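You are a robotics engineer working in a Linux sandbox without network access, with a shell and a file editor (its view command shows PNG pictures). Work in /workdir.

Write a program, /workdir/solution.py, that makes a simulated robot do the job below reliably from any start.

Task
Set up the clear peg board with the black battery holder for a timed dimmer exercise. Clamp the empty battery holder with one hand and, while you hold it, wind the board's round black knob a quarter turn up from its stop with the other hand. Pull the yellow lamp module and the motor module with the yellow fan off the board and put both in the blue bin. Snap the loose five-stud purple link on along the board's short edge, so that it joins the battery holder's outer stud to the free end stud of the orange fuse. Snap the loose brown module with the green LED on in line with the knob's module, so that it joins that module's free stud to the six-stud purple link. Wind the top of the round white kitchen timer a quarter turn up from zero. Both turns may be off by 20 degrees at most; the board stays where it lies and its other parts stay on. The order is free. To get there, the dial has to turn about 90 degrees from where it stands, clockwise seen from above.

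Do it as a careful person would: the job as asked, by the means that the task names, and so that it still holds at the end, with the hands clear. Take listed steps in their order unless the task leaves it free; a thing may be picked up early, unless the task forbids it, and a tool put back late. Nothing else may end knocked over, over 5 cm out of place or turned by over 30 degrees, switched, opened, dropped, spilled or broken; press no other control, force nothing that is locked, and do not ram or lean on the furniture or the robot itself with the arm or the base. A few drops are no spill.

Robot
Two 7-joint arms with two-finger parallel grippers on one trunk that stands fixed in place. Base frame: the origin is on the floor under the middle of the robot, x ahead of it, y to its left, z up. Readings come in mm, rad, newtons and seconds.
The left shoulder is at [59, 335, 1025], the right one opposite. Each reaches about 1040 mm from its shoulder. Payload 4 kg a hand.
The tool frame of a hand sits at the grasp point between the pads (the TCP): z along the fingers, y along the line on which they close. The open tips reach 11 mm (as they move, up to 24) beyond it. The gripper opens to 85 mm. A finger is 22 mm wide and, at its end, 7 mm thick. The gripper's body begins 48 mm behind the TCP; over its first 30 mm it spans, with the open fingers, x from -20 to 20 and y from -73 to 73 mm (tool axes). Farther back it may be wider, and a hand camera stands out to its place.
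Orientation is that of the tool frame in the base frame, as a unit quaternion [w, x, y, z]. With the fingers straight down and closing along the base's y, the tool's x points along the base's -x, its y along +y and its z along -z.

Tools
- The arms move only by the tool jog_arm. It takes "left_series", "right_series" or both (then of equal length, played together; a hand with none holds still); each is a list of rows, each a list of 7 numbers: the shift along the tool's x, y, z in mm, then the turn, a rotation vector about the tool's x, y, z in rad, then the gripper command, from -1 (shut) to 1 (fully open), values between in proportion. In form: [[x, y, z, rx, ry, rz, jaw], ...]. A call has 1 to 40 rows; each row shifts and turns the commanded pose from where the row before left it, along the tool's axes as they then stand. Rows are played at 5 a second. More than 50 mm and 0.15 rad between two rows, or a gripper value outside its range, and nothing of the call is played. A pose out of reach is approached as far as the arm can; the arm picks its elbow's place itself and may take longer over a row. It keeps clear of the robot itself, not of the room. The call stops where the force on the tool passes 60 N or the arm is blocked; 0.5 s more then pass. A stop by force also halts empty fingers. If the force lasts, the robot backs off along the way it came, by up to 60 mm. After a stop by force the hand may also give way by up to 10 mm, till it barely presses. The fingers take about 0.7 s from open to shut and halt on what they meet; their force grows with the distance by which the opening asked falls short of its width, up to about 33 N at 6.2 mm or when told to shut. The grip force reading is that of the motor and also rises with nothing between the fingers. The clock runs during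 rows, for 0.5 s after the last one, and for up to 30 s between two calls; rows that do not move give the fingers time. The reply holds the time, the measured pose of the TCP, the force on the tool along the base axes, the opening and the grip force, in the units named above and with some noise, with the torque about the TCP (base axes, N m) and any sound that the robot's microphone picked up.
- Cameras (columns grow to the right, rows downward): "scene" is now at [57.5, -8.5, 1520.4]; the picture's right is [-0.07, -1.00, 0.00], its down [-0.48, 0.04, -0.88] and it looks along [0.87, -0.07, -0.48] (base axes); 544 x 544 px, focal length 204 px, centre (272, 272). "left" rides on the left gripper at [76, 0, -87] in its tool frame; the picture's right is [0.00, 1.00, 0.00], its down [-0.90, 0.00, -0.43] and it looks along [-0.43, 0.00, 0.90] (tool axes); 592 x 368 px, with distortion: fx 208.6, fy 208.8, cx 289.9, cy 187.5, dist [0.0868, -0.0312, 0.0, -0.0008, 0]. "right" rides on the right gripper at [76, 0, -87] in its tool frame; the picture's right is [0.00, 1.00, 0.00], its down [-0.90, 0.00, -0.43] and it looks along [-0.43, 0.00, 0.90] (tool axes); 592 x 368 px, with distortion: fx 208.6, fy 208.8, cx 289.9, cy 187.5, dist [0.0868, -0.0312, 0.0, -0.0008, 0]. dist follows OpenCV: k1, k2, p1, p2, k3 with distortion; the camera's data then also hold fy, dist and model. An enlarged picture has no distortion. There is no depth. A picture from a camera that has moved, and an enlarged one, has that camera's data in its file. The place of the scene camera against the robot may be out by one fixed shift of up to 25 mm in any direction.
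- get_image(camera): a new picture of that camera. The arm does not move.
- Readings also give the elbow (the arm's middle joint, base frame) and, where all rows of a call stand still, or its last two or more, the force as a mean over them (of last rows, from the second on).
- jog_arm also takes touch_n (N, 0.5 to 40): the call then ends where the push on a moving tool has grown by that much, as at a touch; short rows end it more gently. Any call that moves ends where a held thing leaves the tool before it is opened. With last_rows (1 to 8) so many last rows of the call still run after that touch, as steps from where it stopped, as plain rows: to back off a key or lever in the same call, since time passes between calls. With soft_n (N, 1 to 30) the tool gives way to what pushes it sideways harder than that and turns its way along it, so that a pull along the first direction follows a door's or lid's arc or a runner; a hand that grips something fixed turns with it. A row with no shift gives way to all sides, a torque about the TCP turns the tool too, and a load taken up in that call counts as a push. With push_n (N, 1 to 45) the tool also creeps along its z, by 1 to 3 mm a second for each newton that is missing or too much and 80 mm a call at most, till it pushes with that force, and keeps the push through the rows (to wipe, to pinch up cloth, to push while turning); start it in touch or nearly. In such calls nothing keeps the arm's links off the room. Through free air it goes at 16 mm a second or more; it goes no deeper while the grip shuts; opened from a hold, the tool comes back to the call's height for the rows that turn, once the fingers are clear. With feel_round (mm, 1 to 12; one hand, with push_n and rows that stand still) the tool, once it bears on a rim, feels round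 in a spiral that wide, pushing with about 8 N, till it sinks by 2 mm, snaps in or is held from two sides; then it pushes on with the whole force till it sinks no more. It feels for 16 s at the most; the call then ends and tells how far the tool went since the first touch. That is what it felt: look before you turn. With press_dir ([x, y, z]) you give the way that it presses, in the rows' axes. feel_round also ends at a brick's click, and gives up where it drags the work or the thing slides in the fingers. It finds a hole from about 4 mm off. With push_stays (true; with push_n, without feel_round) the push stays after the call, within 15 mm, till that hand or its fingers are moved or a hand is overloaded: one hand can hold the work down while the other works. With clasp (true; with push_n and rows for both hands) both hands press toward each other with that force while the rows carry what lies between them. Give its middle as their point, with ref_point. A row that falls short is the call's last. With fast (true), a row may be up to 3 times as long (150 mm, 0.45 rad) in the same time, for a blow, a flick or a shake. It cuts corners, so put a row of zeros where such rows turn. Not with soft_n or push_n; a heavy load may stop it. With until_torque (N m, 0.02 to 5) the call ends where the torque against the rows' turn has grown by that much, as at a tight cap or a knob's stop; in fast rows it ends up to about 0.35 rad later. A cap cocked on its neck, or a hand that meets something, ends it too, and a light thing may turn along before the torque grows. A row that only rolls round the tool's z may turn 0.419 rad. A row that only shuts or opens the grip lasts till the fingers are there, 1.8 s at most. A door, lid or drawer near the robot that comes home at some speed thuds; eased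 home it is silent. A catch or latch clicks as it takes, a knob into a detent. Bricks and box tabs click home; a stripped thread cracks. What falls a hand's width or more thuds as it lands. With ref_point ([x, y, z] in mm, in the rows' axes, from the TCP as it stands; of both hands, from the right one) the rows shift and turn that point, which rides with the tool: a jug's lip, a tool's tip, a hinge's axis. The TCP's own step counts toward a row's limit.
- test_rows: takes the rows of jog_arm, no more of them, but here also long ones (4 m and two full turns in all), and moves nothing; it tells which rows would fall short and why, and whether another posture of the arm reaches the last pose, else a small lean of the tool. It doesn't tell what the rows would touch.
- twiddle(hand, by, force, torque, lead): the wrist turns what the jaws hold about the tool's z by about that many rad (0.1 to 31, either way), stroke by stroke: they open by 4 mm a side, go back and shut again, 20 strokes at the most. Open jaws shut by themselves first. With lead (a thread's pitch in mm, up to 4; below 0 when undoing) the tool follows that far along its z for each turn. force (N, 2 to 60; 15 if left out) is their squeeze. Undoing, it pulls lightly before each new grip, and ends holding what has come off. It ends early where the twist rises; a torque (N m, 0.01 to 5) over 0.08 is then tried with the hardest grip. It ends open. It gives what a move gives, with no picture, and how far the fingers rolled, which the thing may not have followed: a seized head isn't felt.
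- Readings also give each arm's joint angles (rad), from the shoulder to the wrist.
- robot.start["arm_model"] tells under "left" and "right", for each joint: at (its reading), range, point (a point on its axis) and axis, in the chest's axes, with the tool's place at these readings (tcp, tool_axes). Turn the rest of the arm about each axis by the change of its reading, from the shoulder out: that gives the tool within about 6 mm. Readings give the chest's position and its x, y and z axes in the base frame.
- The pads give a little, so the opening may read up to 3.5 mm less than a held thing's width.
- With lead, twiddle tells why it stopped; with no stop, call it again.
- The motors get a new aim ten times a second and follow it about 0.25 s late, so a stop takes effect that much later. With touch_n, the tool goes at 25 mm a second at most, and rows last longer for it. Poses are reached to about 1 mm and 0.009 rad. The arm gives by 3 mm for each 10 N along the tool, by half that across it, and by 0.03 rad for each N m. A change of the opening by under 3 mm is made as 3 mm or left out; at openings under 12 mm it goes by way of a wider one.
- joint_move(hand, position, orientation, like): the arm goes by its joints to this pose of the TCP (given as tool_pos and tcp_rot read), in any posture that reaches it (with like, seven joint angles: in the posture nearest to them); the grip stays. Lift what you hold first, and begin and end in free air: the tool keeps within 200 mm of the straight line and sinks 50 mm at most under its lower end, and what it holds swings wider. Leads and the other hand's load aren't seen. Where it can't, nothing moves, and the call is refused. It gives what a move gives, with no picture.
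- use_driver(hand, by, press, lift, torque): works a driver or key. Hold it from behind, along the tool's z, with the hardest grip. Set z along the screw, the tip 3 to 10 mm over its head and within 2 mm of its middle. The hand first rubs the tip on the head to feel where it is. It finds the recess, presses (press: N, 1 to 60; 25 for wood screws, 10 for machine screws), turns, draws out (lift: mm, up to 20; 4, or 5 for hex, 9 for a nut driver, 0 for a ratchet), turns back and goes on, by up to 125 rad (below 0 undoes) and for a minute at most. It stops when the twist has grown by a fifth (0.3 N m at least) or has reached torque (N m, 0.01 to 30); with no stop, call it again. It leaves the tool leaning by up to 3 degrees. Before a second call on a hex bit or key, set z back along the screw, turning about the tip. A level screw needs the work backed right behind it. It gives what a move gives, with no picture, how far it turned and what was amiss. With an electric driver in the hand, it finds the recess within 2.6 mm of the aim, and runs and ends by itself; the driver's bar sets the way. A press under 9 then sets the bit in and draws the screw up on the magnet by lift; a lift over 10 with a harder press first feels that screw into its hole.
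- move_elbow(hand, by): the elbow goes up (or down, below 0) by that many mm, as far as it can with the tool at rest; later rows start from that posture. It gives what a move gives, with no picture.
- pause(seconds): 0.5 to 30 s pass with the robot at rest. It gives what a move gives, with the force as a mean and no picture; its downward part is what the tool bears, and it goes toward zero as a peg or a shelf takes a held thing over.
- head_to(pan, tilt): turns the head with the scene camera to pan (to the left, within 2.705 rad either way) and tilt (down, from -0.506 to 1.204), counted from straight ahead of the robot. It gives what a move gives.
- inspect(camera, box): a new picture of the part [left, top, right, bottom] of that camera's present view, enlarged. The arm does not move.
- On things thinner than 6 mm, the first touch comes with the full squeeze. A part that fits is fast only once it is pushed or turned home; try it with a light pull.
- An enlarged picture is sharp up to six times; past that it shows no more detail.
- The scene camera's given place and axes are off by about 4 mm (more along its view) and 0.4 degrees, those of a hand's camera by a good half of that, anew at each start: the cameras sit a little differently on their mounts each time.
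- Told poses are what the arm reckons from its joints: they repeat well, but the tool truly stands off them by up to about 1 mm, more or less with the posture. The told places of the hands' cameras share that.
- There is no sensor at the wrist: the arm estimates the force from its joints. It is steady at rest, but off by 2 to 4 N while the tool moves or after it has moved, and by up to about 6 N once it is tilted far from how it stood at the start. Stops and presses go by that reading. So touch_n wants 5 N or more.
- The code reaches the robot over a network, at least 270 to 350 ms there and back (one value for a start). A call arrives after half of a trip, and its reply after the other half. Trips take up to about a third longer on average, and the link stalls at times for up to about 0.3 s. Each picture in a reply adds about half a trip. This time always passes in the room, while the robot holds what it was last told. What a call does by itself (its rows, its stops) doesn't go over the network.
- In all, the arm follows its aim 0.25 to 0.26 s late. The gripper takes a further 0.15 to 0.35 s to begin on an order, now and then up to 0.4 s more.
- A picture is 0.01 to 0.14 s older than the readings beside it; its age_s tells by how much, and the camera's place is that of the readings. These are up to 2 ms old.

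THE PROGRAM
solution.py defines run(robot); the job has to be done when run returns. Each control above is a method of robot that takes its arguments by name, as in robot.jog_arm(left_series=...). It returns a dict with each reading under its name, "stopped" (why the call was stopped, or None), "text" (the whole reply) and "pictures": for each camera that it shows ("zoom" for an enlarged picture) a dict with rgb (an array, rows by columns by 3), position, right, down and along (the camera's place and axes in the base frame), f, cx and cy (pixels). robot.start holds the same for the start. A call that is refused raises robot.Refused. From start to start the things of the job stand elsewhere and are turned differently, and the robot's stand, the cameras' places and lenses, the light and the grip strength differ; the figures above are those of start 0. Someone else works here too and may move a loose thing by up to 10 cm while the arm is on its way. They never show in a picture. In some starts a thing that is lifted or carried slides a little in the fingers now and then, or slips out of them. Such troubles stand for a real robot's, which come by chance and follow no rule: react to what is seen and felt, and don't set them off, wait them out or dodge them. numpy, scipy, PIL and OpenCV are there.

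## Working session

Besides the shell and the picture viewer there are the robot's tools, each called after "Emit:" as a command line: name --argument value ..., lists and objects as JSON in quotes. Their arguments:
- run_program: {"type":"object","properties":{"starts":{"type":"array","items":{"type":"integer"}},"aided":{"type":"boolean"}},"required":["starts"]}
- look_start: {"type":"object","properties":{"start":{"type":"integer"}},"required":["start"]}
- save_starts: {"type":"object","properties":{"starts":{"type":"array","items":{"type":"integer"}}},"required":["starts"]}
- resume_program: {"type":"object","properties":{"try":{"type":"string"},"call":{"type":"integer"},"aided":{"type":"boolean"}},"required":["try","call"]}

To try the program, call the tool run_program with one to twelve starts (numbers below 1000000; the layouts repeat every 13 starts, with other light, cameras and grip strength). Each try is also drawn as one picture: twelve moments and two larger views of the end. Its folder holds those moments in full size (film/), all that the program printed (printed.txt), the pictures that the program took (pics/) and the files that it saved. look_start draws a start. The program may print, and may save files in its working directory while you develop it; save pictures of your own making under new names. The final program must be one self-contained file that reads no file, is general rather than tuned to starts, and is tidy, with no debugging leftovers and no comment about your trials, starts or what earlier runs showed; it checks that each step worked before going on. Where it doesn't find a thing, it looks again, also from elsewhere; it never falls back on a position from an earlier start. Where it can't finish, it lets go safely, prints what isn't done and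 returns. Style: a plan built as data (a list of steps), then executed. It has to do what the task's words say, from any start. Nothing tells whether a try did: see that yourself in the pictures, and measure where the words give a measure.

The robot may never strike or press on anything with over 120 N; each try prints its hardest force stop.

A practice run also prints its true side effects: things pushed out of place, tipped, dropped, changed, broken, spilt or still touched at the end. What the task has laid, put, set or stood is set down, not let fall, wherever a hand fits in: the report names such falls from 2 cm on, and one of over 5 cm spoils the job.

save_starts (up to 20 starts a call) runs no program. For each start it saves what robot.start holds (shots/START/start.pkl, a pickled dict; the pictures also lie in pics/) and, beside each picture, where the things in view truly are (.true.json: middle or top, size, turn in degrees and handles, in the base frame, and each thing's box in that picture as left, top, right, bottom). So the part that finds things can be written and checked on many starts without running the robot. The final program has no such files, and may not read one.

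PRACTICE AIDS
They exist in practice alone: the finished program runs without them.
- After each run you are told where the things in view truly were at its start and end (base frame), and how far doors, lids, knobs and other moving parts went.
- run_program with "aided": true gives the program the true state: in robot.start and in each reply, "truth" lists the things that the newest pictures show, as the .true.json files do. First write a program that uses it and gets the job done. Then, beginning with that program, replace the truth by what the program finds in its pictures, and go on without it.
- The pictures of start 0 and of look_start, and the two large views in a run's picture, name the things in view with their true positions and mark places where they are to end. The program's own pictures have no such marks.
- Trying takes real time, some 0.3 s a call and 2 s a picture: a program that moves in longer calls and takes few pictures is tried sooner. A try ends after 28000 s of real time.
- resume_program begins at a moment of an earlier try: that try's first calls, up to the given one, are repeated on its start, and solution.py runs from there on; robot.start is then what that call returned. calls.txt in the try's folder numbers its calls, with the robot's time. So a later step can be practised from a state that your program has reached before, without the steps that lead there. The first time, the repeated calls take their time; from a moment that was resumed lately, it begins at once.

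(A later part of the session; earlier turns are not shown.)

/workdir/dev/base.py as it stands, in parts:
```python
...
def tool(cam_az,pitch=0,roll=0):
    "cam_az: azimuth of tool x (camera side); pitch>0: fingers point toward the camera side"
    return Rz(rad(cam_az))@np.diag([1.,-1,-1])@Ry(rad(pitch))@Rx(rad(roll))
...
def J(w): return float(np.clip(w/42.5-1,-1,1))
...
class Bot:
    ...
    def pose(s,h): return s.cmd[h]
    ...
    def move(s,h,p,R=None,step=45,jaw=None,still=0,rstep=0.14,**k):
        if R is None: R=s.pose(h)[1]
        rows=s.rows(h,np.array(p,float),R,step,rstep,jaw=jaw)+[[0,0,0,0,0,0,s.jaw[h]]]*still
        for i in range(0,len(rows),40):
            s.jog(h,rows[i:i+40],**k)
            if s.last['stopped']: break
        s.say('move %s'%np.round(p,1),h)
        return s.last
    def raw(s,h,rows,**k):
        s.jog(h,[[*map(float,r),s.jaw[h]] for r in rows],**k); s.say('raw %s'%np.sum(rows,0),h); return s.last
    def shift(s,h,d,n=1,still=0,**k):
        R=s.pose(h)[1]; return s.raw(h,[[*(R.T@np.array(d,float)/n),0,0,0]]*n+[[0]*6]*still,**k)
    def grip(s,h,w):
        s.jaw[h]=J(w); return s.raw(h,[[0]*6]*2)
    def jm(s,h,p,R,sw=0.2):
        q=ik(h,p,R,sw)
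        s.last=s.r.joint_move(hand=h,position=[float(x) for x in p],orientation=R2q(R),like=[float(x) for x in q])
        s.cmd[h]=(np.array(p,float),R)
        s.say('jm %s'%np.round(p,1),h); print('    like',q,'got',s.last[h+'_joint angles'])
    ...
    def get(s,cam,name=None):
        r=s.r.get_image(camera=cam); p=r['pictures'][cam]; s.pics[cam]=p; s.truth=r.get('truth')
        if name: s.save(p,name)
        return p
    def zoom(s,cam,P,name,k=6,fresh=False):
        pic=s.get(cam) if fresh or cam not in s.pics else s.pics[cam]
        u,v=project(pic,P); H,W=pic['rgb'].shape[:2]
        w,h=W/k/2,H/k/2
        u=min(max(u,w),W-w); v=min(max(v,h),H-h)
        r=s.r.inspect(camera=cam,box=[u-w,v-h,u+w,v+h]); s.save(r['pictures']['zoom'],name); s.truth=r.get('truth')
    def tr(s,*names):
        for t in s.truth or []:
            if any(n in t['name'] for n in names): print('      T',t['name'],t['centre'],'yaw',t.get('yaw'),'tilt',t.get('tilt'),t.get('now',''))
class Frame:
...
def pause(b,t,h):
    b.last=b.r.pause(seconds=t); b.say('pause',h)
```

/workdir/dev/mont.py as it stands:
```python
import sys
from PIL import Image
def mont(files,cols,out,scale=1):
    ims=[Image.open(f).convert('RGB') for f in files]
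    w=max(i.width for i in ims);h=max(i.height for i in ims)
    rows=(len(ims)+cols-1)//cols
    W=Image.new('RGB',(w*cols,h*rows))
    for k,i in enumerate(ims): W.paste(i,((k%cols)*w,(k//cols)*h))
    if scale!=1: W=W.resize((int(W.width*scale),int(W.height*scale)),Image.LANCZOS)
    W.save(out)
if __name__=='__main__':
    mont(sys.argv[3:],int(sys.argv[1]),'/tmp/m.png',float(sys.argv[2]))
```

```bash
cd /workdir; d=$(ls -d runs/* | tail -1); cat $d/printed.txt | grep -v "^left_\|^chest\|^head"| cut -c1-220; cd $d; python3 ../../dev/mont.py 3 1 a?.png b?.png
```

```text
=== offset 0 0
23.4 move [541.  28. 945.] r p=[541.5, 27.5, 945.4] F=[-0.8, -0.5, 0.0] T=[0.1, -0.18, -0.28] w=22.6 g=32.3  
26.5 move [541.  28. 930.] r p=[541.8, 27.8, 938.4] F=[-1.2, -0.6, 1.2] T=[0.07, -0.21, -0.28] w=22.6 g=33.0 STOP 
      T practice board [542.0, 70.0, 904.0] yaw -90.0 tilt 0 
      T green led module [542.0, 28.0, 920.0] yaw -90.0 tilt 1 
28.5 raw [0 0 0 0 0 0] r p=[541.8, 27.8, 938.4] F=[-1.1, -0.5, 0.4] T=[0.07, -0.22, -0.27] w=30.3 g=0.1  
      T practice board [542.0, 70.0, 904.0] yaw -90.0 tilt 0 
      T green led module [542.0, 28.0, 920.0] yaw -90.0 tilt 0 
30.5 move [541.  28. 955.] r p=[540.8, 27.5, 955.0] F=[-0.8, -0.1, 0.1] T=[0.08, -0.23, -0.15] w=30.3 g=0.1  
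32.1 raw [0 0 0 0 0 0] r p=[541.0, 27.6, 955.2] F=[-0.7, -0.1, 0.3] T=[0.09, -0.22, -0.16] w=0.0 g=24.4  
36.0 move [540.  28. 935.] r p=[541.1, 27.8, 944.3] F=[-0.2, -0.1, 0.9] T=[0.03, -0.23, -0.17] w=0.0 g=22.6 STOP 
37.8 raw [0 0 0 0 0 0] r p=[541.2, 27.9, 944.1] F=[-2.0, -1.6, 9.9] T=[-0.03, -0.17, -0.16] w=0.0 g=23.0  
39.6 raw [0 0 0 0 0 0] r p=[541.2, 27.9, 944.0] F=[-2.2, -2.6, 14.8] T=[0.07, -0.24, -0.17] w=0.0 g=23.5  
41.4 raw [0 0 0 0 0 0] r p=[540.9, 27.8, 943.1] F=[-4.2, -3.6, 17.2] T=[0.01, -0.12, -0.18] w=0.0 g=23.4  ['heard: snap']
42.8 raw [  0.05  -0.05 -12.     0.     0.     0.  ] r p=[541.0, 27.9, 943.3] F=[-0.3, -0.1, 1.7] T=[-0.01, -0.15, -0.16] w=0.0 g=24.3  
44.4 raw [0 0 0 0 0 0] r p=[541.0, 27.9, 943.2] F=[-0.1, -0.2, 0.4] T=[0.03, -0.1, -0.04] w=30.0 g=0.0  
      T practice board [542.0, 71.0, 904.0] yaw -90.0 tilt 0 
      T green led module [542.0, 29.0, 918.0] yaw -90.0 tilt 0 
46.6 move [541.  28. 937.] r p=[541.0, 28.0, 937.1] F=[0.0, -0.3, 0.6] T=[0.12, -0.25, -0.16] w=30.0 g=0.0  
48.2 raw [0 0 0 0 0 0] r p=[541.0, 28.0, 937.1] F=[0.1, 0.0, 0.9] T=[0.11, -0.23, -0.15] w=22.6 g=33.0  
50.2 raw [ -0.   0. -30.   0.   0.   0.] r p=[540.6, 27.3, 967.0] F=[0.0, 0.0, 0.4] T=[-0.04, -0.09, -0.3] w=22.6 g=33.3  ['heard: pop']
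      T practice board [542.0, 70.0, 904.0] yaw -90.0 tilt 0 
      T green led module [542.0, 28.0, 946.0] yaw -90.0 tilt 1 
=== offset 1.5 0
51.8 move [541.   26.5 945. ] r p=[540.5, 26.0, 945.0] F=[-0.2, 0.3, 1.3] T=[0.11, -0.27, -0.22] w=22.6 g=33.0  
54.4 move [541.   26.5 930. ] r p=[540.7, 26.4, 941.3] F=[-0.7, -0.6, 1.4] T=[0.11, -0.2, -0.3] w=22.6 g=32.4 STOP 
      T practice board [542.0, 69.0, 904.0] yaw -90.0 tilt 0 
      T green led module [542.0, 27.0, 920.0] yaw -90.0 tilt 1 
56.5 raw [0 0 0 0 0 0] r p=[540.7, 26.4, 941.3] F=[-0.4, -0.5, 0.7] T=[0.11, -0.2, -0.3] w=30.3 g=0.0  
      T practice board [542.0, 69.0, 904.0] yaw -90.0 tilt 0 
      T green led module [542.0, 27.0, 920.0] yaw -90.0 tilt 0 
58.5 move [541.  28. 955.] r p=[540.6, 27.9, 954.1] F=[-1.2, -0.6, 0.1] T=[0.09, -0.46, -0.11] w=30.3 g=0.1  
60.3 raw [0 0 0 0 0 0] r p=[540.6, 27.8, 954.8] F=[-1.3, -0.3, 0.2] T=[-0.01, -0.57, -0.06] w=0.0 g=24.0  
64.2 move [540.  28. 935.] r p=[540.7, 28.3, 944.5] F=[-1.3, 0.2, 0.9] T=[-0.1, -0.38, -0.05] w=0.0 g=24.3 STOP 
66.0 raw [0 0 0 0 0 0] r p=[540.8, 28.6, 944.3] F=[-3.5, -1.6, 9.9] T=[-0.17, -0.33, -0.04] w=0.0 g=23.0  
67.8 raw [0 0 0 0 0 0] r p=[540.9, 28.6, 944.1] F=[-4.8, -1.6, 15.2] T=[-0.18, -0.29, -0.06] w=0.0 g=23.1  
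69.6 raw [0 0 0 0 0 0] r p=[540.7, 28.4, 943.0] F=[-5.9, -2.6, 17.4] T=[-0.04, -0.23, -0.12] w=0.0 g=22.6  ['heard: snap']
71.0 raw [  0.07  -0.1  -12.     0.     0.     0.  ] r p=[540.5, 27.9, 943.2] F=[-1.9, 0.1, 1.3] T=[0.2, -0.33, -0.27] w=0.0 g=22.6  
72.6 raw [0 0 0 0 0 0] r p=[540.8, 27.6, 943.3] F=[-1.7, -0.6, 0.2] T=[0.17, -0.41, -0.24] w=30.0 g=0.1  
      T practice board [542.0, 69.0, 904.0] yaw -90.0 tilt 0 
      T green led module [542.0, 27.0, 918.0] yaw -90.0 tilt 0 
74.8 move [541.  28. 937.] r p=[541.0, 27.5, 936.5] F=[-1.7, -0.3, 0.4] T=[0.15, -0.43, -0.2] w=30.0 g=0.0  
76.4 raw [0 0 0 0 0 0] r p=[541.1, 27.6, 936.7] F=[-1.6, -0.4, 0.6] T=[0.13, -0.43, -0.2] w=22.6 g=32.7  
78.4 raw [  0.  -0. -30.   0.   0.   0.] r p=[541.4, 28.0, 967.1] F=[-0.6, 0.3, 0.6] T=[0.1, -0.25, -0.15] w=22.6 g=32.9  ['heard: pop']
      T practice board [542.0, 69.0, 904.0] yaw -90.0 tilt 0 
      T green led module [543.0, 28.0, 949.0] yaw -90.0 tilt 0 
=== offset 0 1.5
80.0 move [542.5  28.  945. ] r p=[543.4, 28.4, 944.6] F=[-1.0, -0.7, 0.4] T=[0.16, -0.31, -0.17] w=22.6 g=33.0  
83.0 move [542.5  28.  930. ] r p=[542.7, 27.7, 938.0] F=[-0.7, -0.5, 0.5] T=[0.17, -0.21, -0.19] w=22.6 g=32.5 STOP 
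      T practice board [544.0, 70.0, 904.0] yaw -90.0 tilt 0 
      T green led module [544.0, 28.0, 920.0] yaw -90.0 tilt 0 
85.0 raw [0 0 0 0 0 0] r p=[542.7, 27.8, 938.5] F=[-0.7, -0.5, 0.6] T=[0.16, -0.2, -0.19] w=30.0 g=0.0  
      T practice board [544.0, 70.0, 904.0] yaw -90.0 tilt 0 
      T green led module [544.0, 28.0, 920.0] yaw -90.0 tilt 0 
87.1 move [541.  28. 955.] r p=[541.1, 27.9, 955.4] F=[-0.2, 0.0, 0.0] T=[0.03, -0.12, -0.17] w=30.0 g=0.1  
88.8 raw [0 0 0 0 0 0] r p=[541.3, 27.8, 955.6] F=[-0.1, 0.3, 0.1] T=[0.0, -0.1, -0.16] w=0.0 g=25.2  
92.8 move [540.  28. 935.] r p=[541.1, 28.3, 944.3] F=[-1.1, -1.8, 0.6] T=[0.25, -0.27, -0.17] w=0.0 g=22.8 STOP 
94.5 raw [0 0 0 0 0 0] r p=[541.4, 28.6, 944.1] F=[-3.0, -3.3, 9.7] T=[0.19, -0.24, -0.17] w=0.0 g=22.7  
96.3 raw [0 0 0 0 0 0] r p=[541.6, 28.7, 943.9] F=[-4.6, -4.7, 15.2] T=[0.16, -0.22, -0.18] w=0.0 g=22.9  
98.1 raw [0 0 0 0 0 0] r p=[541.7, 28.5, 943.2] F=[-4.5, -4.6, 16.7] T=[0.21, -0.01, -0.26] w=0.0 g=23.0  ['heard: snap']
99.5 raw [  0.07  -0.05 -12.     0.     0.     0.  ] r p=[540.8, 28.2, 943.3] F=[-0.2, -0.7, 0.8] T=[0.08, -0.2, -0.16] w=0.0 g=25.1  
101.3 raw [0 0 0 0 0 0] r p=[541.6, 28.5, 943.3] F=[-0.5, -0.2, 0.5] T=[0.15, -0.18, -0.03] w=30.0 g=0.1  
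      T practice board [544.0, 70.0, 904.0] yaw -90.0 tilt 0 
      T green led module [545.0, 28.0, 918.0] yaw -90.0 tilt 0 
103.5 move [541.  28. 937.] r p=[541.4, 27.7, 936.1] F=[-0.8, 0.3, 0.3] T=[-0.01, -0.35, -0.23] w=30.0 g=0.2  
105.0 raw [0 0 0 0 0 0] r p=[541.3, 27.6, 936.6] F=[-1.1, 0.0, 0.6] T=[-0.03, -0.33, -0.29] w=22.6 g=33.3  
107.0 raw [ -0.  -0. -30.   0.   0.   0.] r p=[541.2, 28.2, 966.9] F=[0.4, -1.1, -0.3] T=[0.2, -0.11, -0.12] w=22.6 g=32.5  ['heard: pop']
      T practice board [544.0, 69.0, 904.0] yaw -90.0 tilt 0 
      T green led module [545.0, 28.0, 949.0] yaw -90.0 tilt 0 
=== offset 2.5 0
108.7 move [541.   25.5 945. ] r p=[541.1, 25.2, 944.0] F=[0.1, 0.2, -0.8] T=[0.01, -0.14, -0.13] w=22.6 g=32.7  
111.8 move [541.   25.5 930. ] r p=[541.6, 25.6, 937.9] F=[-0.2, 0.1, -0.4] T=[0.05, -0.14, -0.2] w=22.6 g=33.3 STOP 
      T practice board [544.0, 67.0, 904.0] yaw -90.0 tilt 0 
      T green led module [545.0, 26.0, 920.0] yaw -90.0 tilt 0 
113.7 raw [0 0 0 0 0 0] r p=[541.6, 25.6, 937.9] F=[-0.1, 0.3, -1.1] T=[0.05, -0.14, -0.2] w=30.0 g=0.0  
      T practice board [544.0, 67.0, 904.0] yaw -90.0 tilt 0 
      T green led module [545.0, 26.0, 920.0] yaw -90.0 tilt 0 
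115.7 move [541.  28. 955.] r p=[539.8, 28.3, 954.9] F=[0.3, 0.7, 0.0] T=[-0.01, 0.03, -0.2] w=30.0 g=0.0  
117.3 raw [0 0 0 0 0 0] r p=[540.2, 28.0, 955.1] F=[0.9, 0.1, 0.4] T=[0.12, 0.02, -0.18] w=0.0 g=25.4  
121.0 move [540.  28. 935.] r p=[540.6, 28.4, 944.4] F=[-1.1, 0.2, 1.2] T=[0.17, -0.24, -0.18] w=0.0 g=23.3 STOP 
122.7 raw [0 0 0 0 0 0] r p=[540.7, 28.5, 944.2] F=[-2.8, -1.1, 10.1] T=[0.12, -0.21, -0.18] w=0.0 g=22.9  
124.5 raw [0 0 0 0 0 0] r p=[540.8, 28.5, 943.9] F=[-4.2, -2.1, 15.4] T=[0.09, -0.21, -0.2] w=0.0 g=23.3  
126.3 raw [0 0 0 0 0 0] r p=[540.7, 28.5, 943.1] F=[-4.5, -3.0, 18.3] T=[0.04, -0.12, -0.15] w=0.0 g=23.6  ['heard: snap']
127.7 raw [  0.07   0.02 -12.     0.     0.     0.  ] r p=[540.6, 28.3, 943.2] F=[-0.5, 0.5, 2.7] T=[-0.06, -0.18, -0.17] w=0.0 g=23.3  
129.3 raw [0 0 0 0 0 0] r p=[540.8, 28.2, 942.1] F=[0.0, 0.8, -0.5] T=[-0.12, -0.15, -0.21] w=30.0 g=0.1  
      T practice board [545.0, 66.0, 904.0] yaw -90.0 tilt 0 
      T green led module [545.0, 24.0, 918.0] yaw -90.0 tilt 0 
131.5 move [541.  28. 937.] r p=[541.8, 27.5, 936.2] F=[-0.7, -0.3, 0.4] T=[0.1, -0.27, -0.08] w=30.0 g=0.0  
133.1 raw [0 0 0 0 0 0] r p=[541.8, 27.4, 936.3] F=[-0.5, -0.4, 0.7] T=[-0.03, -0.35, -0.09] w=22.6 g=32.7  
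135.0 raw [ -0.  -0. -30.   0.   0.   0.] r p=[541.5, 28.1, 966.6] F=[-0.5, -0.3, -0.6] T=[0.08, -0.13, -0.23] w=22.6 g=32.6  ['heard: pop']
      T practice board [544.0, 70.0, 904.0] yaw -89.0 tilt 0 
      T green led module [544.0, 28.0, 949.0] yaw -90.0 tilt 0 
=== offset 0 -2.5
136.7 move [538.5  28.  945. ] r p=[538.8, 28.0, 943.1] F=[0.8, -0.2, 0.0] T=[0.04, 0.01, 0.03] w=22.6 g=33.0  
139.6 move [538.5  28.  930. ] r p=[539.2, 28.3, 937.5] F=[0.3, 0.5, 1.4] T=[0.0, -0.06, -0.14] w=22.6 g=33.1 STOP 
      T practice board [542.0, 70.0, 904.0] yaw -90.0 tilt 0 
      T green led module [542.0, 28.0, 920.0] yaw -90.0 tilt 0 
141.4 raw [0 0 0 0 0 0] r p=[538.1, 28.1, 937.8] F=[0.0, 0.7, 0.7] T=[-0.04, -0.07, -0.16] w=30.0 g=0.0  
      T practice board [542.0, 70.0, 904.0] yaw -90.0 tilt 0 
      T green led module [542.0, 28.0, 920.0] yaw -90.0 tilt 0 
143.4 move [541.  28. 955.] r p=[540.4, 27.3, 954.5] F=[0.4, 0.3, 0.2] T=[0.03, 0.04, -0.16] w=30.0 g=0.0  
145.2 raw [0 0 0 0 0 0] r p=[540.6, 27.5, 954.7] F=[0.4, 0.4, 0.2] T=[0.02, 0.03, -0.17] w=0.0 g=25.4  
149.2 move [540.  28. 935.] r p=[540.3, 27.9, 944.4] F=[1.2, 1.1, 0.4] T=[-0.03, 0.1, -0.09] w=0.0 g=25.7 STOP 
150.9 raw [0 0 0 0 0 0] r p=[540.7, 28.1, 944.1] F=[-1.4, 0.0, 10.8] T=[-0.1, 0.18, -0.11] w=0.0 g=23.2  
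152.7 raw [0 0 0 0 0 0] r p=[540.7, 28.1, 944.0] F=[-0.7, 0.2, 14.7] T=[-0.15, 0.13, 0.0] w=0.0 g=22.6  
154.5 raw [0 0 0 0 0 0] r p=[540.5, 28.0, 943.0] F=[-3.3, -2.3, 18.6] T=[-0.24, 0.38, -0.08] w=0.0 g=23.6  ['heard: snap']
155.9 raw [  0.1  -0.1 -12.    0.    0.    0. ] r p=[540.6, 28.0, 943.1] F=[0.9, 0.9, 2.1] T=[-0.2, 0.12, -0.08] w=0.0 g=23.1  
157.9 raw [0 0 0 0 0 0] r p=[540.5, 28.2, 942.9] F=[1.3, 2.3, 1.8] T=[-0.27, 0.03, -0.2] w=29.6 g=0.1  
      T practice board [543.0, 58.0, 904.0] yaw -90.0 tilt 0 
      T green led module [543.0, 16.0, 918.0] yaw -90.0 tilt 0 
160.1 move [541.  28. 937.] r p=[540.8, 27.5, 942.4] F=[-0.9, 0.5, 10.2] T=[-0.27, -0.08, -0.19] w=30.3 g=1.3  
161.9 raw [0 0 0 0 0 0] r p=[541.3, 28.2, 943.3] F=[-0.9, 1.4, 8.6] T=[0.05, -0.23, -0.14] w=0.0 g=23.3  
163.2 raw [  0.12  -0.   -30.     0.     0.     0.  ] r p=[540.7, 27.7, 953.8] F=[-1.0, 0.1, -1.8] T=[0.05, -0.35, -0.25] w=0.0 g=26.7 STOP ['stopped in row 4 (right hand): the held thing left the tool; the commanded pos
      T practice board [543.0, 62.0, 904.0] yaw -90.0 tilt 0 
      T green led module [544.0, 20.0, 918.0] yaw -90.0 tilt 0 
```

View /tmp/m.png

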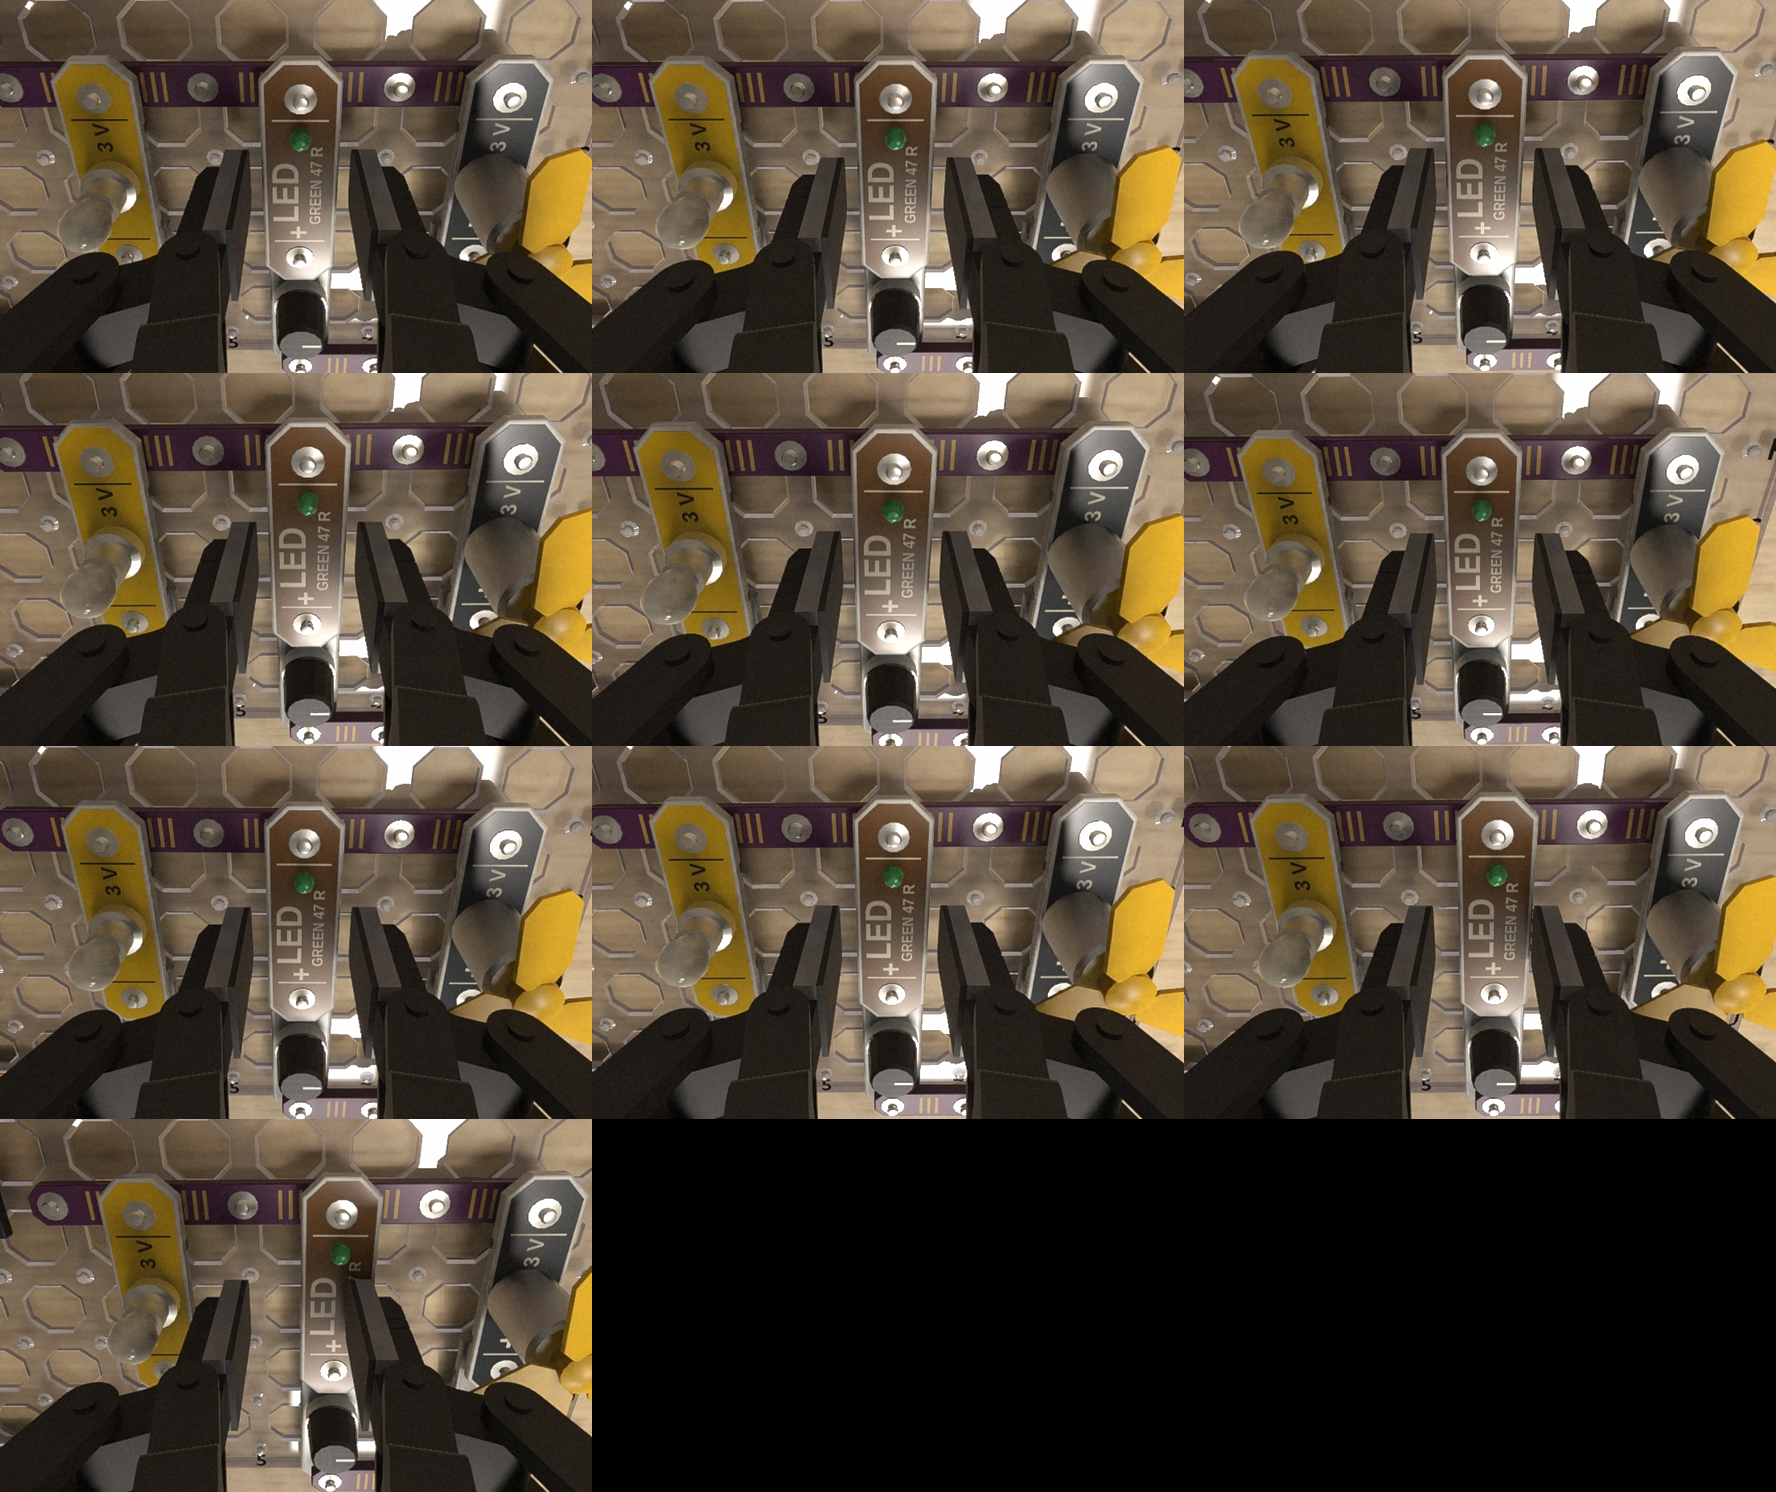

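```bash
cd /workdir; cat dev/base.py > solution.py; cat >> solution.py <<'EOF'
def run(robot):
    b=Bot(robot); B=Frame(541,70,-90)
    b.move('right',[400,-250,1150],None)
    h='left'
    b.jm(h,[571,280,1030],tool(-90))
    b.move(h,[571,280,960],jaw=J(26))
    b.move(h,[571,280,925.5],step=5,touch_n=6)
    b.grip(h,0)
    b.shift(h,[0,0,60],n=4)
    b.zoom(h,b.pose(h)[0]-[0,0,20],'in',1.5,True); b.tr('five')
    R=tool(0)
    b.move(h,B(-126,-28,990),R)
    b.move(h,B(-126,-28,945),step=15)
    b.zoom(h,B(-126,-28,920),'a',1.5,True); b.tr('five','board')
    b.move(h,B(-126,-28,930),step=1,touch_n=5)
    b.grip(h,22)
    b.zoom(h,B(-126,-28,920),'b',1.5,True); b.tr('five','board')
    b.move(h,B(-126,-28,958),R)
    b.grip(h,0)
    b.move(h,B(-126,-28,935),step=1,touch_n=5)
    for f in [10,15,18,21,25,30]:
        b.raw(h,[[0]*6]*5,push_n=f)
        if 'snap' in b.last['text']: break
    b.shift(h,[0,0,40],n=8)
    b.zoom(h,B(-126,-28,920),'c',1.5,True); b.tr('five','board')
    b.move(h,[400,400,1100],R)
    h='right'
    c=np.array([764,-139,0.]); az=15
    R=tool(az+30,25)
    tip=c+[0,0,943]
    b.jm(h,tip-R[:,2]*100,R)
    b.zoom(h,c+[0,0,940],'t0',3,True); b.tr('dial','timer')
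    b.move(h,tip-R[:,2]*40,R,jaw=J(78))
    b.move(h,tip-R[:,2]*10,R,step=5,touch_n=6)
    b.zoom(h,c+[0,0,940],'t1',1.5,True); b.tr('dial','timer')
    b.zoom('scene',c+[0,0,940],'ts0',6,True)
    b.grip(h,0)
    for k in range(6):
        R=tool(az+30-10*(k+1),25)
        b.move(h,tip-R[:,2]*10,R,rstep=0.05,still=2); b.get(h); b.tr('dial','timer')
    b.zoom('scene',c+[0,0,940],'ts1',6,True)
    b.grip(h,78)
    for k in range(3):
        pause(b,20,h); b.get(h); b.tr('dial','timer')
    b.zoom(h,c+[0,0,940],'t2',1.5,True)
EOF
```

```text
(no output)
```

Emit:
run_program --starts '[11]' --aided true

```text
start 11: the program ran to its end; ended at 140 s after 58 calls; force stops 0; side effects: none; picture: runs/010_start11/film.png
truly, at the start (base frame, mm): battery holder middle [590.0, 168.0, 915.0], turned -90.0 degrees; dimmer knob middle [485.0, 28.0, 924.0], turned to 0.0 degrees (shut 0.0, open 270.0); lamp module middle [541.0, 84.0, 928.0], turned -90.0 degrees; spares bin middle [766.0, 292.0, 962.0], turned 6.0 degrees; fan motor middle [541.0, -28.0, 929.0], turned -90.0 degrees; practice board middle [541.0, 70.0, 904.0], turned -90.0 degrees; dial middle [764.0, -139.0, 948.0], turned to 0.0 degrees (shut 0.0, open 355.0); medium link middle [457.0, 112.0, 917.0], turned -90.0 degrees; fuse module middle [457.0, 168.0, 910.0], turned -90.0 degrees; lamp switch module middle [485.0, 84.0, 910.0], turned -90.0 degrees; green led module middle [441.0, -150.0, 906.0], turned 0.0 degrees; fan middle [541.0, -28.0, 950.0], turned to -0.0 degrees (shut 0.0, open 360.0); medium link middle [457.0, 0.0, 917.0], turned -90.0 degrees; fan key middle [485.0, -28.0, 920.0], slid to -0.0 (shut 0.0, open 3.0); dimmer module middle [485.0, 28.0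, 911.0], turned -90.0 degrees; push key module middle [485.0, -28.0, 911.0], turned -90.0 degrees
truly, at the end (base frame, mm): battery holder middle [589.0, 168.0, 915.0], turned -90.0 degrees; dimmer knob middle [485.0, 28.0, 924.0], turned to 0.0 degrees (shut 0.0, open 270.0); lamp module middle [541.0, 84.0, 928.0], turned -90.0 degrees; spares bin middle [766.0, 292.0, 962.0], turned 6.0 degrees; fan motor middle [541.0, -28.0, 929.0], turned -90.0 degrees; practice board middle [541.0, 70.0, 904.0], turned -90.0 degrees; dial middle [763.0, -139.0, 948.0], turned to 1.0 degrees (shut 0.0, open 355.0); kitchen timer middle [763.0, -139.0, 917.0], turned 79.0 degrees; fan middle [541.0, -28.0, 950.0], turned to -0.0 degrees (shut 0.0, open 360.0); six-stud link middle [569.0, 42.0, 910.0], turned -90.0 degrees; five-stud link middle [513.0, 196.0, 917.0], turned 90.0 degrees; fan key middle [485.0, -28.0, 920.0], slid to -0.0 (shut 0.0, open 3.0); push key module middle [485.0, -28.0, 911.0], turned -90.0 degrees; battery middle [497.0, -278.0, 911.0], turned 0.0 degrees; fuse module middle [457.0, 168.0, 910.0], turned -90.0 degrees; battery middle [506.0, -316.0, 911.0], turned 2.0 degrees
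truly, parts that move: dimmer knob turns from 0 (shut) to 270 (open) degrees: 0 at the start, 0 to 0 on the way, 0 at the end; dial turns from 0 (shut) to 355 (open) degrees: 0 at the start, 0 to 2 on the way, 1 at the end; fan turns from 0 (shut) to 360 (open) degrees: -0 at the start, -0 to -0 on the way, -0 at the end; fan key slides from 0 (shut) to 3 (open) mm: -0 at the start, -0 to -0 on the way, -0 at the end; left side bench drawer slides from 0 (shut) to 415 (open) mm: 0 at the start, 0 to 0 on the way, 0 at the end; back bay spring slides from 0 (shut) to 3 (open) mm: -0 at the start, -0 to -0 on the way, -0 at the end; front bay spring slides from 0 (shut) to 3 (open) mm: -0 at the start, -0 to -0 on the way, -0 at the end; lamp switch slides from 0 (shut) to 6 (open) mm: 0 at the start, 0 to 0 on the way, 0 at the end
, 951.8] F=[-0.8, -0.3, -0.6] T=[0.09, -0.34, -0.35] w=78.1 g=0.1  
      T dial [764.0, -139.0, 948.0] yaw None tilt None 0.0
      T kitchen timer [764.0, -139.0, 917.0] yaw 137.0 tilt 0 
57.9 raw [0 0 0 0 0 0] r p=[761.3, -142.0, 952.3] F=[-0.7, -0.5, -0.5] T=[0.08, -0.37, -0.4] w=62.2 g=32.4  
59.9 move [ 760.5 -141.4  952.1] r p=[760.2, -141.6, 952.5] F=[0.0, 1.0, -0.3] T=[-0.12, -0.23, -0.31] w=62.2 g=32.8  
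      T dial [764.0, -139.0, 948.0] yaw None tilt None 1.1
      T kitchen timer [764.0, -139.0, 917.0] yaw 128.0 tilt 0 
62.3 move [ 760.2 -140.8  952.1] r p=[760.3, -141.3, 952.5] F=[-1.2, 0.2, 0.4] T=[-0.18, -0.18, -0.28] w=62.2 g=32.8  
      T dial [764.0, -139.0, 948.0] yaw None tilt None 1.2
      T kitchen timer [764.0, -139.0, 917.0] yaw 118.0 tilt 0 
64.7 move [ 759.9 -140.1  952.1] r p=[760.1, -140.0, 952.5] F=[-0.3, -1.0, 2.5] T=[-0.09, -0.22, -0.2] w=62.2 g=32.7  
      T dial [764.0, -139.0, 948.0] yaw None tilt None 1.3
      T kitchen timer [764.0, -139.0, 917.0] yaw 108.0 tilt 0 
67.1 move [ 759.8 -139.4  952.1] r p=[759.7, -139.3, 952.6] F=[-1.0, -1.0, 3.9] T=[-0.05, -0.18, -0.24] w=62.2 g=33.3  
      T dial [764.0, -139.0, 948.0] yaw None tilt None 1.6
      T kitchen timer [764.0, -139.0, 917.0] yaw 98.0 tilt 0 
69.5 move [ 759.8 -138.6  952.1] r p=[758.9, -138.6, 952.8] F=[-1.9, -0.4, 3.7] T=[0.04, -0.32, -0.21] w=62.2 g=32.7  
      T dial [763.0, -139.0, 948.0] yaw None tilt None 1.9
      T kitchen timer [763.0, -139.0, 917.0] yaw 88.0 tilt 0 
72.0 move [ 759.9 -137.9  952.1] r p=[759.0, -137.7, 952.7] F=[-2.4, -0.7, 4.2] T=[0.23, -0.08, -0.12] w=62.2 g=32.6  
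      T dial [763.0, -139.0, 948.0] yaw None tilt None 2.0
      T kitchen timer [763.0, -139.0, 917.0] yaw 79.0 tilt 0 
75.0 raw [0 0 0 0 0 0] r p=[759.7, -137.2, 951.8] F=[-0.3, 0.6, 0.9] T=[0.16, -0.24, -0.19] w=78.1 g=0.0  
95.8 pause r p=[759.7, -137.3, 951.9] F=[-0.2, 0.6, 0.9] T=[0.15, -0.25, -0.19] w=78.1 g=0.0  
      T dial [763.0, -139.0, 948.0] yaw None tilt None 1.0
      T kitchen timer [763.0, -139.0, 917.0] yaw 79.0 tilt 0 
117.0 pause r p=[759.7, -137.3, 951.8] F=[-0.3, 0.5, 0.9] T=[0.17, -0.26, -0.18] w=78.1 g=0.0  
      T dial [763.0, -139.0, 948.0] yaw None tilt None 1.0
      T kitchen timer [763.0, -139.0, 917.0] yaw 79.0 tilt 0 
138.2 pause r p=[759.7, -137.2, 951.8] F=[-0.2, 0.6, 0.8] T=[0.17, -0.25, -0.19] w=78.1 g=0.0  
      T dial [763.0, -139.0, 948.0] yaw None tilt None 1.0
      T kitchen timer [763.0, -139.0, 917.0] yaw 79.0 tilt 0
```

```bash
cd /workdir; d=$(ls -d runs/* | tail -1); cat $d/printed.txt | grep -v "^left_\|^chest\|^head"| cut -c1-220; cd $d; python3 ../../dev/mont.py 3 1 in.png a.png b.png c.png t0.png t1.png t2.png ts0.png ts1.png
```

```text
1.6 move [ 400 -250 1150] r p=[399.6, -250.6, 1149.7] F=[-0.7, 0.6, -0.6] T=[-0.13, -0.36, -0.18] w=85.1 g=0.1  
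6.2 jm [ 571  280 1030] l p=[571.2, 280.6, 1029.5] F=[-1.4, 0.3, -0.8] T=[-0.05, -0.16, 0.1] w=85.1 g=0.0  
    like [-0.1   0.52 -0.35  1.24  0.17  1.41  1.34] got [-0.099, 0.532, -0.342, 1.227, 0.173, 1.41, 1.346]
7.8 move [571 280 960] l p=[571.1, 279.8, 960.0] F=[-0.6, -0.2, -1.6] T=[-0.04, -0.07, -0.06] w=25.5 g=0.1  
10.0 move [571.  280.  925.5] l p=[571.2, 279.8, 925.4] F=[-0.2, -0.2, 0.1] T=[-0.04, -0.03, 0.12] w=25.5 g=0.1  
11.6 raw [0 0 0 0 0 0] l p=[571.2, 279.7, 925.9] F=[-0.3, -0.1, 0.4] T=[-0.04, -0.05, 0.13] w=13.3 g=33.1  
13.2 raw [  0.   0. -60.   0.   0.   0.] l p=[571.5, 280.0, 986.0] F=[0.0, -1.1, -1.4] T=[0.26, 0.04, -0.04] w=13.3 g=32.4  
      T five-stud link [571.0, 280.0, 965.0] yaw 0.0 tilt 0 
17.4 move [513. 196. 990.] l p=[513.0, 196.5, 990.5] F=[-1.7, -0.5, -0.9] T=[0.01, -0.15, 0.02] w=13.3 g=32.7  
18.8 move [513. 196. 945.] l p=[513.0, 196.5, 945.6] F=[-0.3, 0.4, -1.5] T=[-0.18, -0.05, -0.1] w=13.3 g=32.3  
      T practice board [541.0, 70.0, 904.0] yaw -90.0 tilt 0 
      T five-stud link [512.0, 197.0, 923.0] yaw 90.0 tilt 0 
22.6 move [513. 196. 930.] l p=[513.1, 196.4, 941.2] F=[-1.4, 0.2, -0.8] T=[-0.15, -0.09, 0.06] w=13.3 g=33.0 STOP 
24.1 raw [0 0 0 0 0 0] l p=[513.1, 196.4, 941.2] F=[-1.5, -0.3, -1.5] T=[-0.1, -0.11, 0.07] w=21.8 g=0.1  
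      T practice board [541.0, 70.0, 904.0] yaw -90.0 tilt 0 
      T five-stud link [512.0, 197.0, 918.0] yaw 90.0 tilt 0 
26.2 move [513. 196. 958.] l p=[513.1, 195.5, 957.8] F=[-1.2, 0.0, -2.1] T=[-0.11, -0.26, 0.04] w=21.8 g=0.1  
28.0 raw [0 0 0 0 0 0] l p=[513.0, 195.6, 957.6] F=[-1.2, 0.0, -1.9] T=[-0.09, -0.25, 0.05] w=0.0 g=24.9  
31.8 move [513. 196. 935.] l p=[512.9, 195.3, 947.3] F=[-1.4, -0.2, -0.6] T=[0.0, -0.16, 0.05] w=0.0 g=25.3 STOP 
33.6 raw [0 0 0 0 0 0] l p=[513.2, 195.4, 946.6] F=[-1.7, -0.8, 9.5] T=[0.06, -0.04, -0.02] w=0.0 g=22.5  
35.4 raw [0 0 0 0 0 0] l p=[513.1, 195.1, 945.8] F=[-4.9, -0.5, 15.1] T=[0.1, 0.0, 0.05] w=0.0 g=23.2  ['heard: snap']
37.7 raw [  0.32   0.16 -40.     0.     0.     0.  ] l p=[512.5, 195.3, 975.7] F=[0.2, 0.0, -2.5] T=[-0.08, -0.01, 0.06] w=0.0 g=25.2  
      T practice board [541.0, 70.0, 904.0] yaw -90.0 tilt 0 
      T five-stud link [513.0, 196.0, 917.0] yaw 90.0 tilt 0 
41.5 move [ 400  400 1100] l p=[400.4, 399.7, 1098.0] F=[-0.9, -0.8, -1.4] T=[0.03, -0.09, 0.11] w=0.0 g=24.6  
49.0 jm [ 734.1 -168.9 1033.6] r p=[734.2, -169.1, 1033.7] F=[-0.4, -0.9, -1.3] T=[0.2, -0.34, -0.15] w=85.1 g=0.1  
    like [-0.    0.72 -0.27  0.96 -0.07  1.12  0.63] got [0.002, 0.723, -0.26, 0.956, -0.086, 1.119, 0.644]
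      T dial [764.0, -139.0, 948.0] yaw None tilt None 0.0
      T kitchen timer [764.0, -139.0, 917.0] yaw 137.0 tilt 0 
51.3 move [ 752.  -151.   979.3] r p=[752.2, -150.4, 979.6] F=[-1.6, -0.1, 1.2] T=[-0.17, -0.25, -0.28] w=78.4 g=0.2  
53.5 move [ 761.  -142.   952.1] r p=[761.2, -141.8, 951.8] F=[-0.8, -0.3, -0.6] T=[0.09, -0.34, -0.35] w=78.1 g=0.1  
      T dial [764.0, -139.0, 948.0] yaw None tilt None 0.0
      T kitchen timer [764.0, -139.0, 917.0] yaw 137.0 tilt 0 
57.9 raw [0 0 0 0 0 0] r p=[761.3, -142.0, 952.3] F=[-0.7, -0.5, -0.5] T=[0.08, -0.37, -0.4] w=62.2 g=32.4  
59.9 move [ 760.5 -141.4  952.1] r p=[760.2, -141.6, 952.5] F=[0.0, 1.0, -0.3] T=[-0.12, -0.23, -0.31] w=62.2 g=32.8  
      T dial [764.0, -139.0, 948.0] yaw None tilt None 1.1
      T kitchen timer [764.0, -139.0, 917.0] yaw 128.0 tilt 0 
62.3 move [ 760.2 -140.8  952.1] r p=[760.3, -141.3, 952.5] F=[-1.2, 0.2, 0.4] T=[-0.18, -0.18, -0.28] w=62.2 g=32.8  
      T dial [764.0, -139.0, 948.0] yaw None tilt None 1.2
      T kitchen timer [764.0, -139.0, 917.0] yaw 118.0 tilt 0 
64.7 move [ 759.9 -140.1  952.1] r p=[760.1, -140.0, 952.5] F=[-0.3, -1.0, 2.5] T=[-0.09, -0.22, -0.2] w=62.2 g=32.7  
      T dial [764.0, -139.0, 948.0] yaw None tilt None 1.3
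      T kitchen timer [764.0, -139.0, 917.0] yaw 108.0 tilt 0 
67.1 move [ 759.8 -139.4  952.1] r p=[759.7, -139.3, 952.6] F=[-1.0, -1.0, 3.9] T=[-0.05, -0.18, -0.24] w=62.2 g=33.3  
      T dial [764.0, -139.0, 948.0] yaw None tilt None 1.6
      T kitchen timer [764.0, -139.0, 917.0] yaw 98.0 tilt 0 
69.5 move [ 759.8 -138.6  952.1] r p=[758.9, -138.6, 952.8] F=[-1.9, -0.4, 3.7] T=[0.04, -0.32, -0.21] w=62.2 g=32.7  
      T dial [763.0, -139.0, 948.0] yaw None tilt None 1.9
      T kitchen timer [763.0, -139.0, 917.0] yaw 88.0 tilt 0 
72.0 move [ 759.9 -137.9  952.1] r p=[759.0, -137.7, 952.7] F=[-2.4, -0.7, 4.2] T=[0.23, -0.08, -0.12] w=62.2 g=32.6  
      T dial [763.0, -139.0, 948.0] yaw None tilt None 2.0
      T kitchen timer [763.0, -139.0, 917.0] yaw 79.0 tilt 0 
75.0 raw [0 0 0 0 0 0] r p=[759.7, -137.2, 951.8] F=[-0.3, 0.6, 0.9] T=[0.16, -0.24, -0.19] w=78.1 g=0.0  
95.8 pause r p=[759.7, -137.3, 951.9] F=[-0.2, 0.6, 0.9] T=[0.15, -0.25, -0.19] w=78.1 g=0.0  
      T dial [763.0, -139.0, 948.0] yaw None tilt None 1.0
      T kitchen timer [763.0, -139.0, 917.0] yaw 79.0 tilt 0 
117.0 pause r p=[759.7, -137.3, 951.8] F=[-0.3, 0.5, 0.9] T=[0.17, -0.26, -0.18] w=78.1 g=0.0  
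      T dial [763.0, -139.0, 948.0] yaw None tilt None 1.0
      T kitchen timer [763.0, -139.0, 917.0] yaw 79.0 tilt 0 
138.2 pause r p=[759.7, -137.2, 951.8] F=[-0.2, 0.6, 0.8] T=[0.17, -0.25, -0.19] w=78.1 g=0.0  
      T dial [763.0, -139.0, 948.0] yaw None tilt None 1.0
      T kitchen timer [763.0, -139.0, 917.0] yaw 79.0 tilt 0 
```

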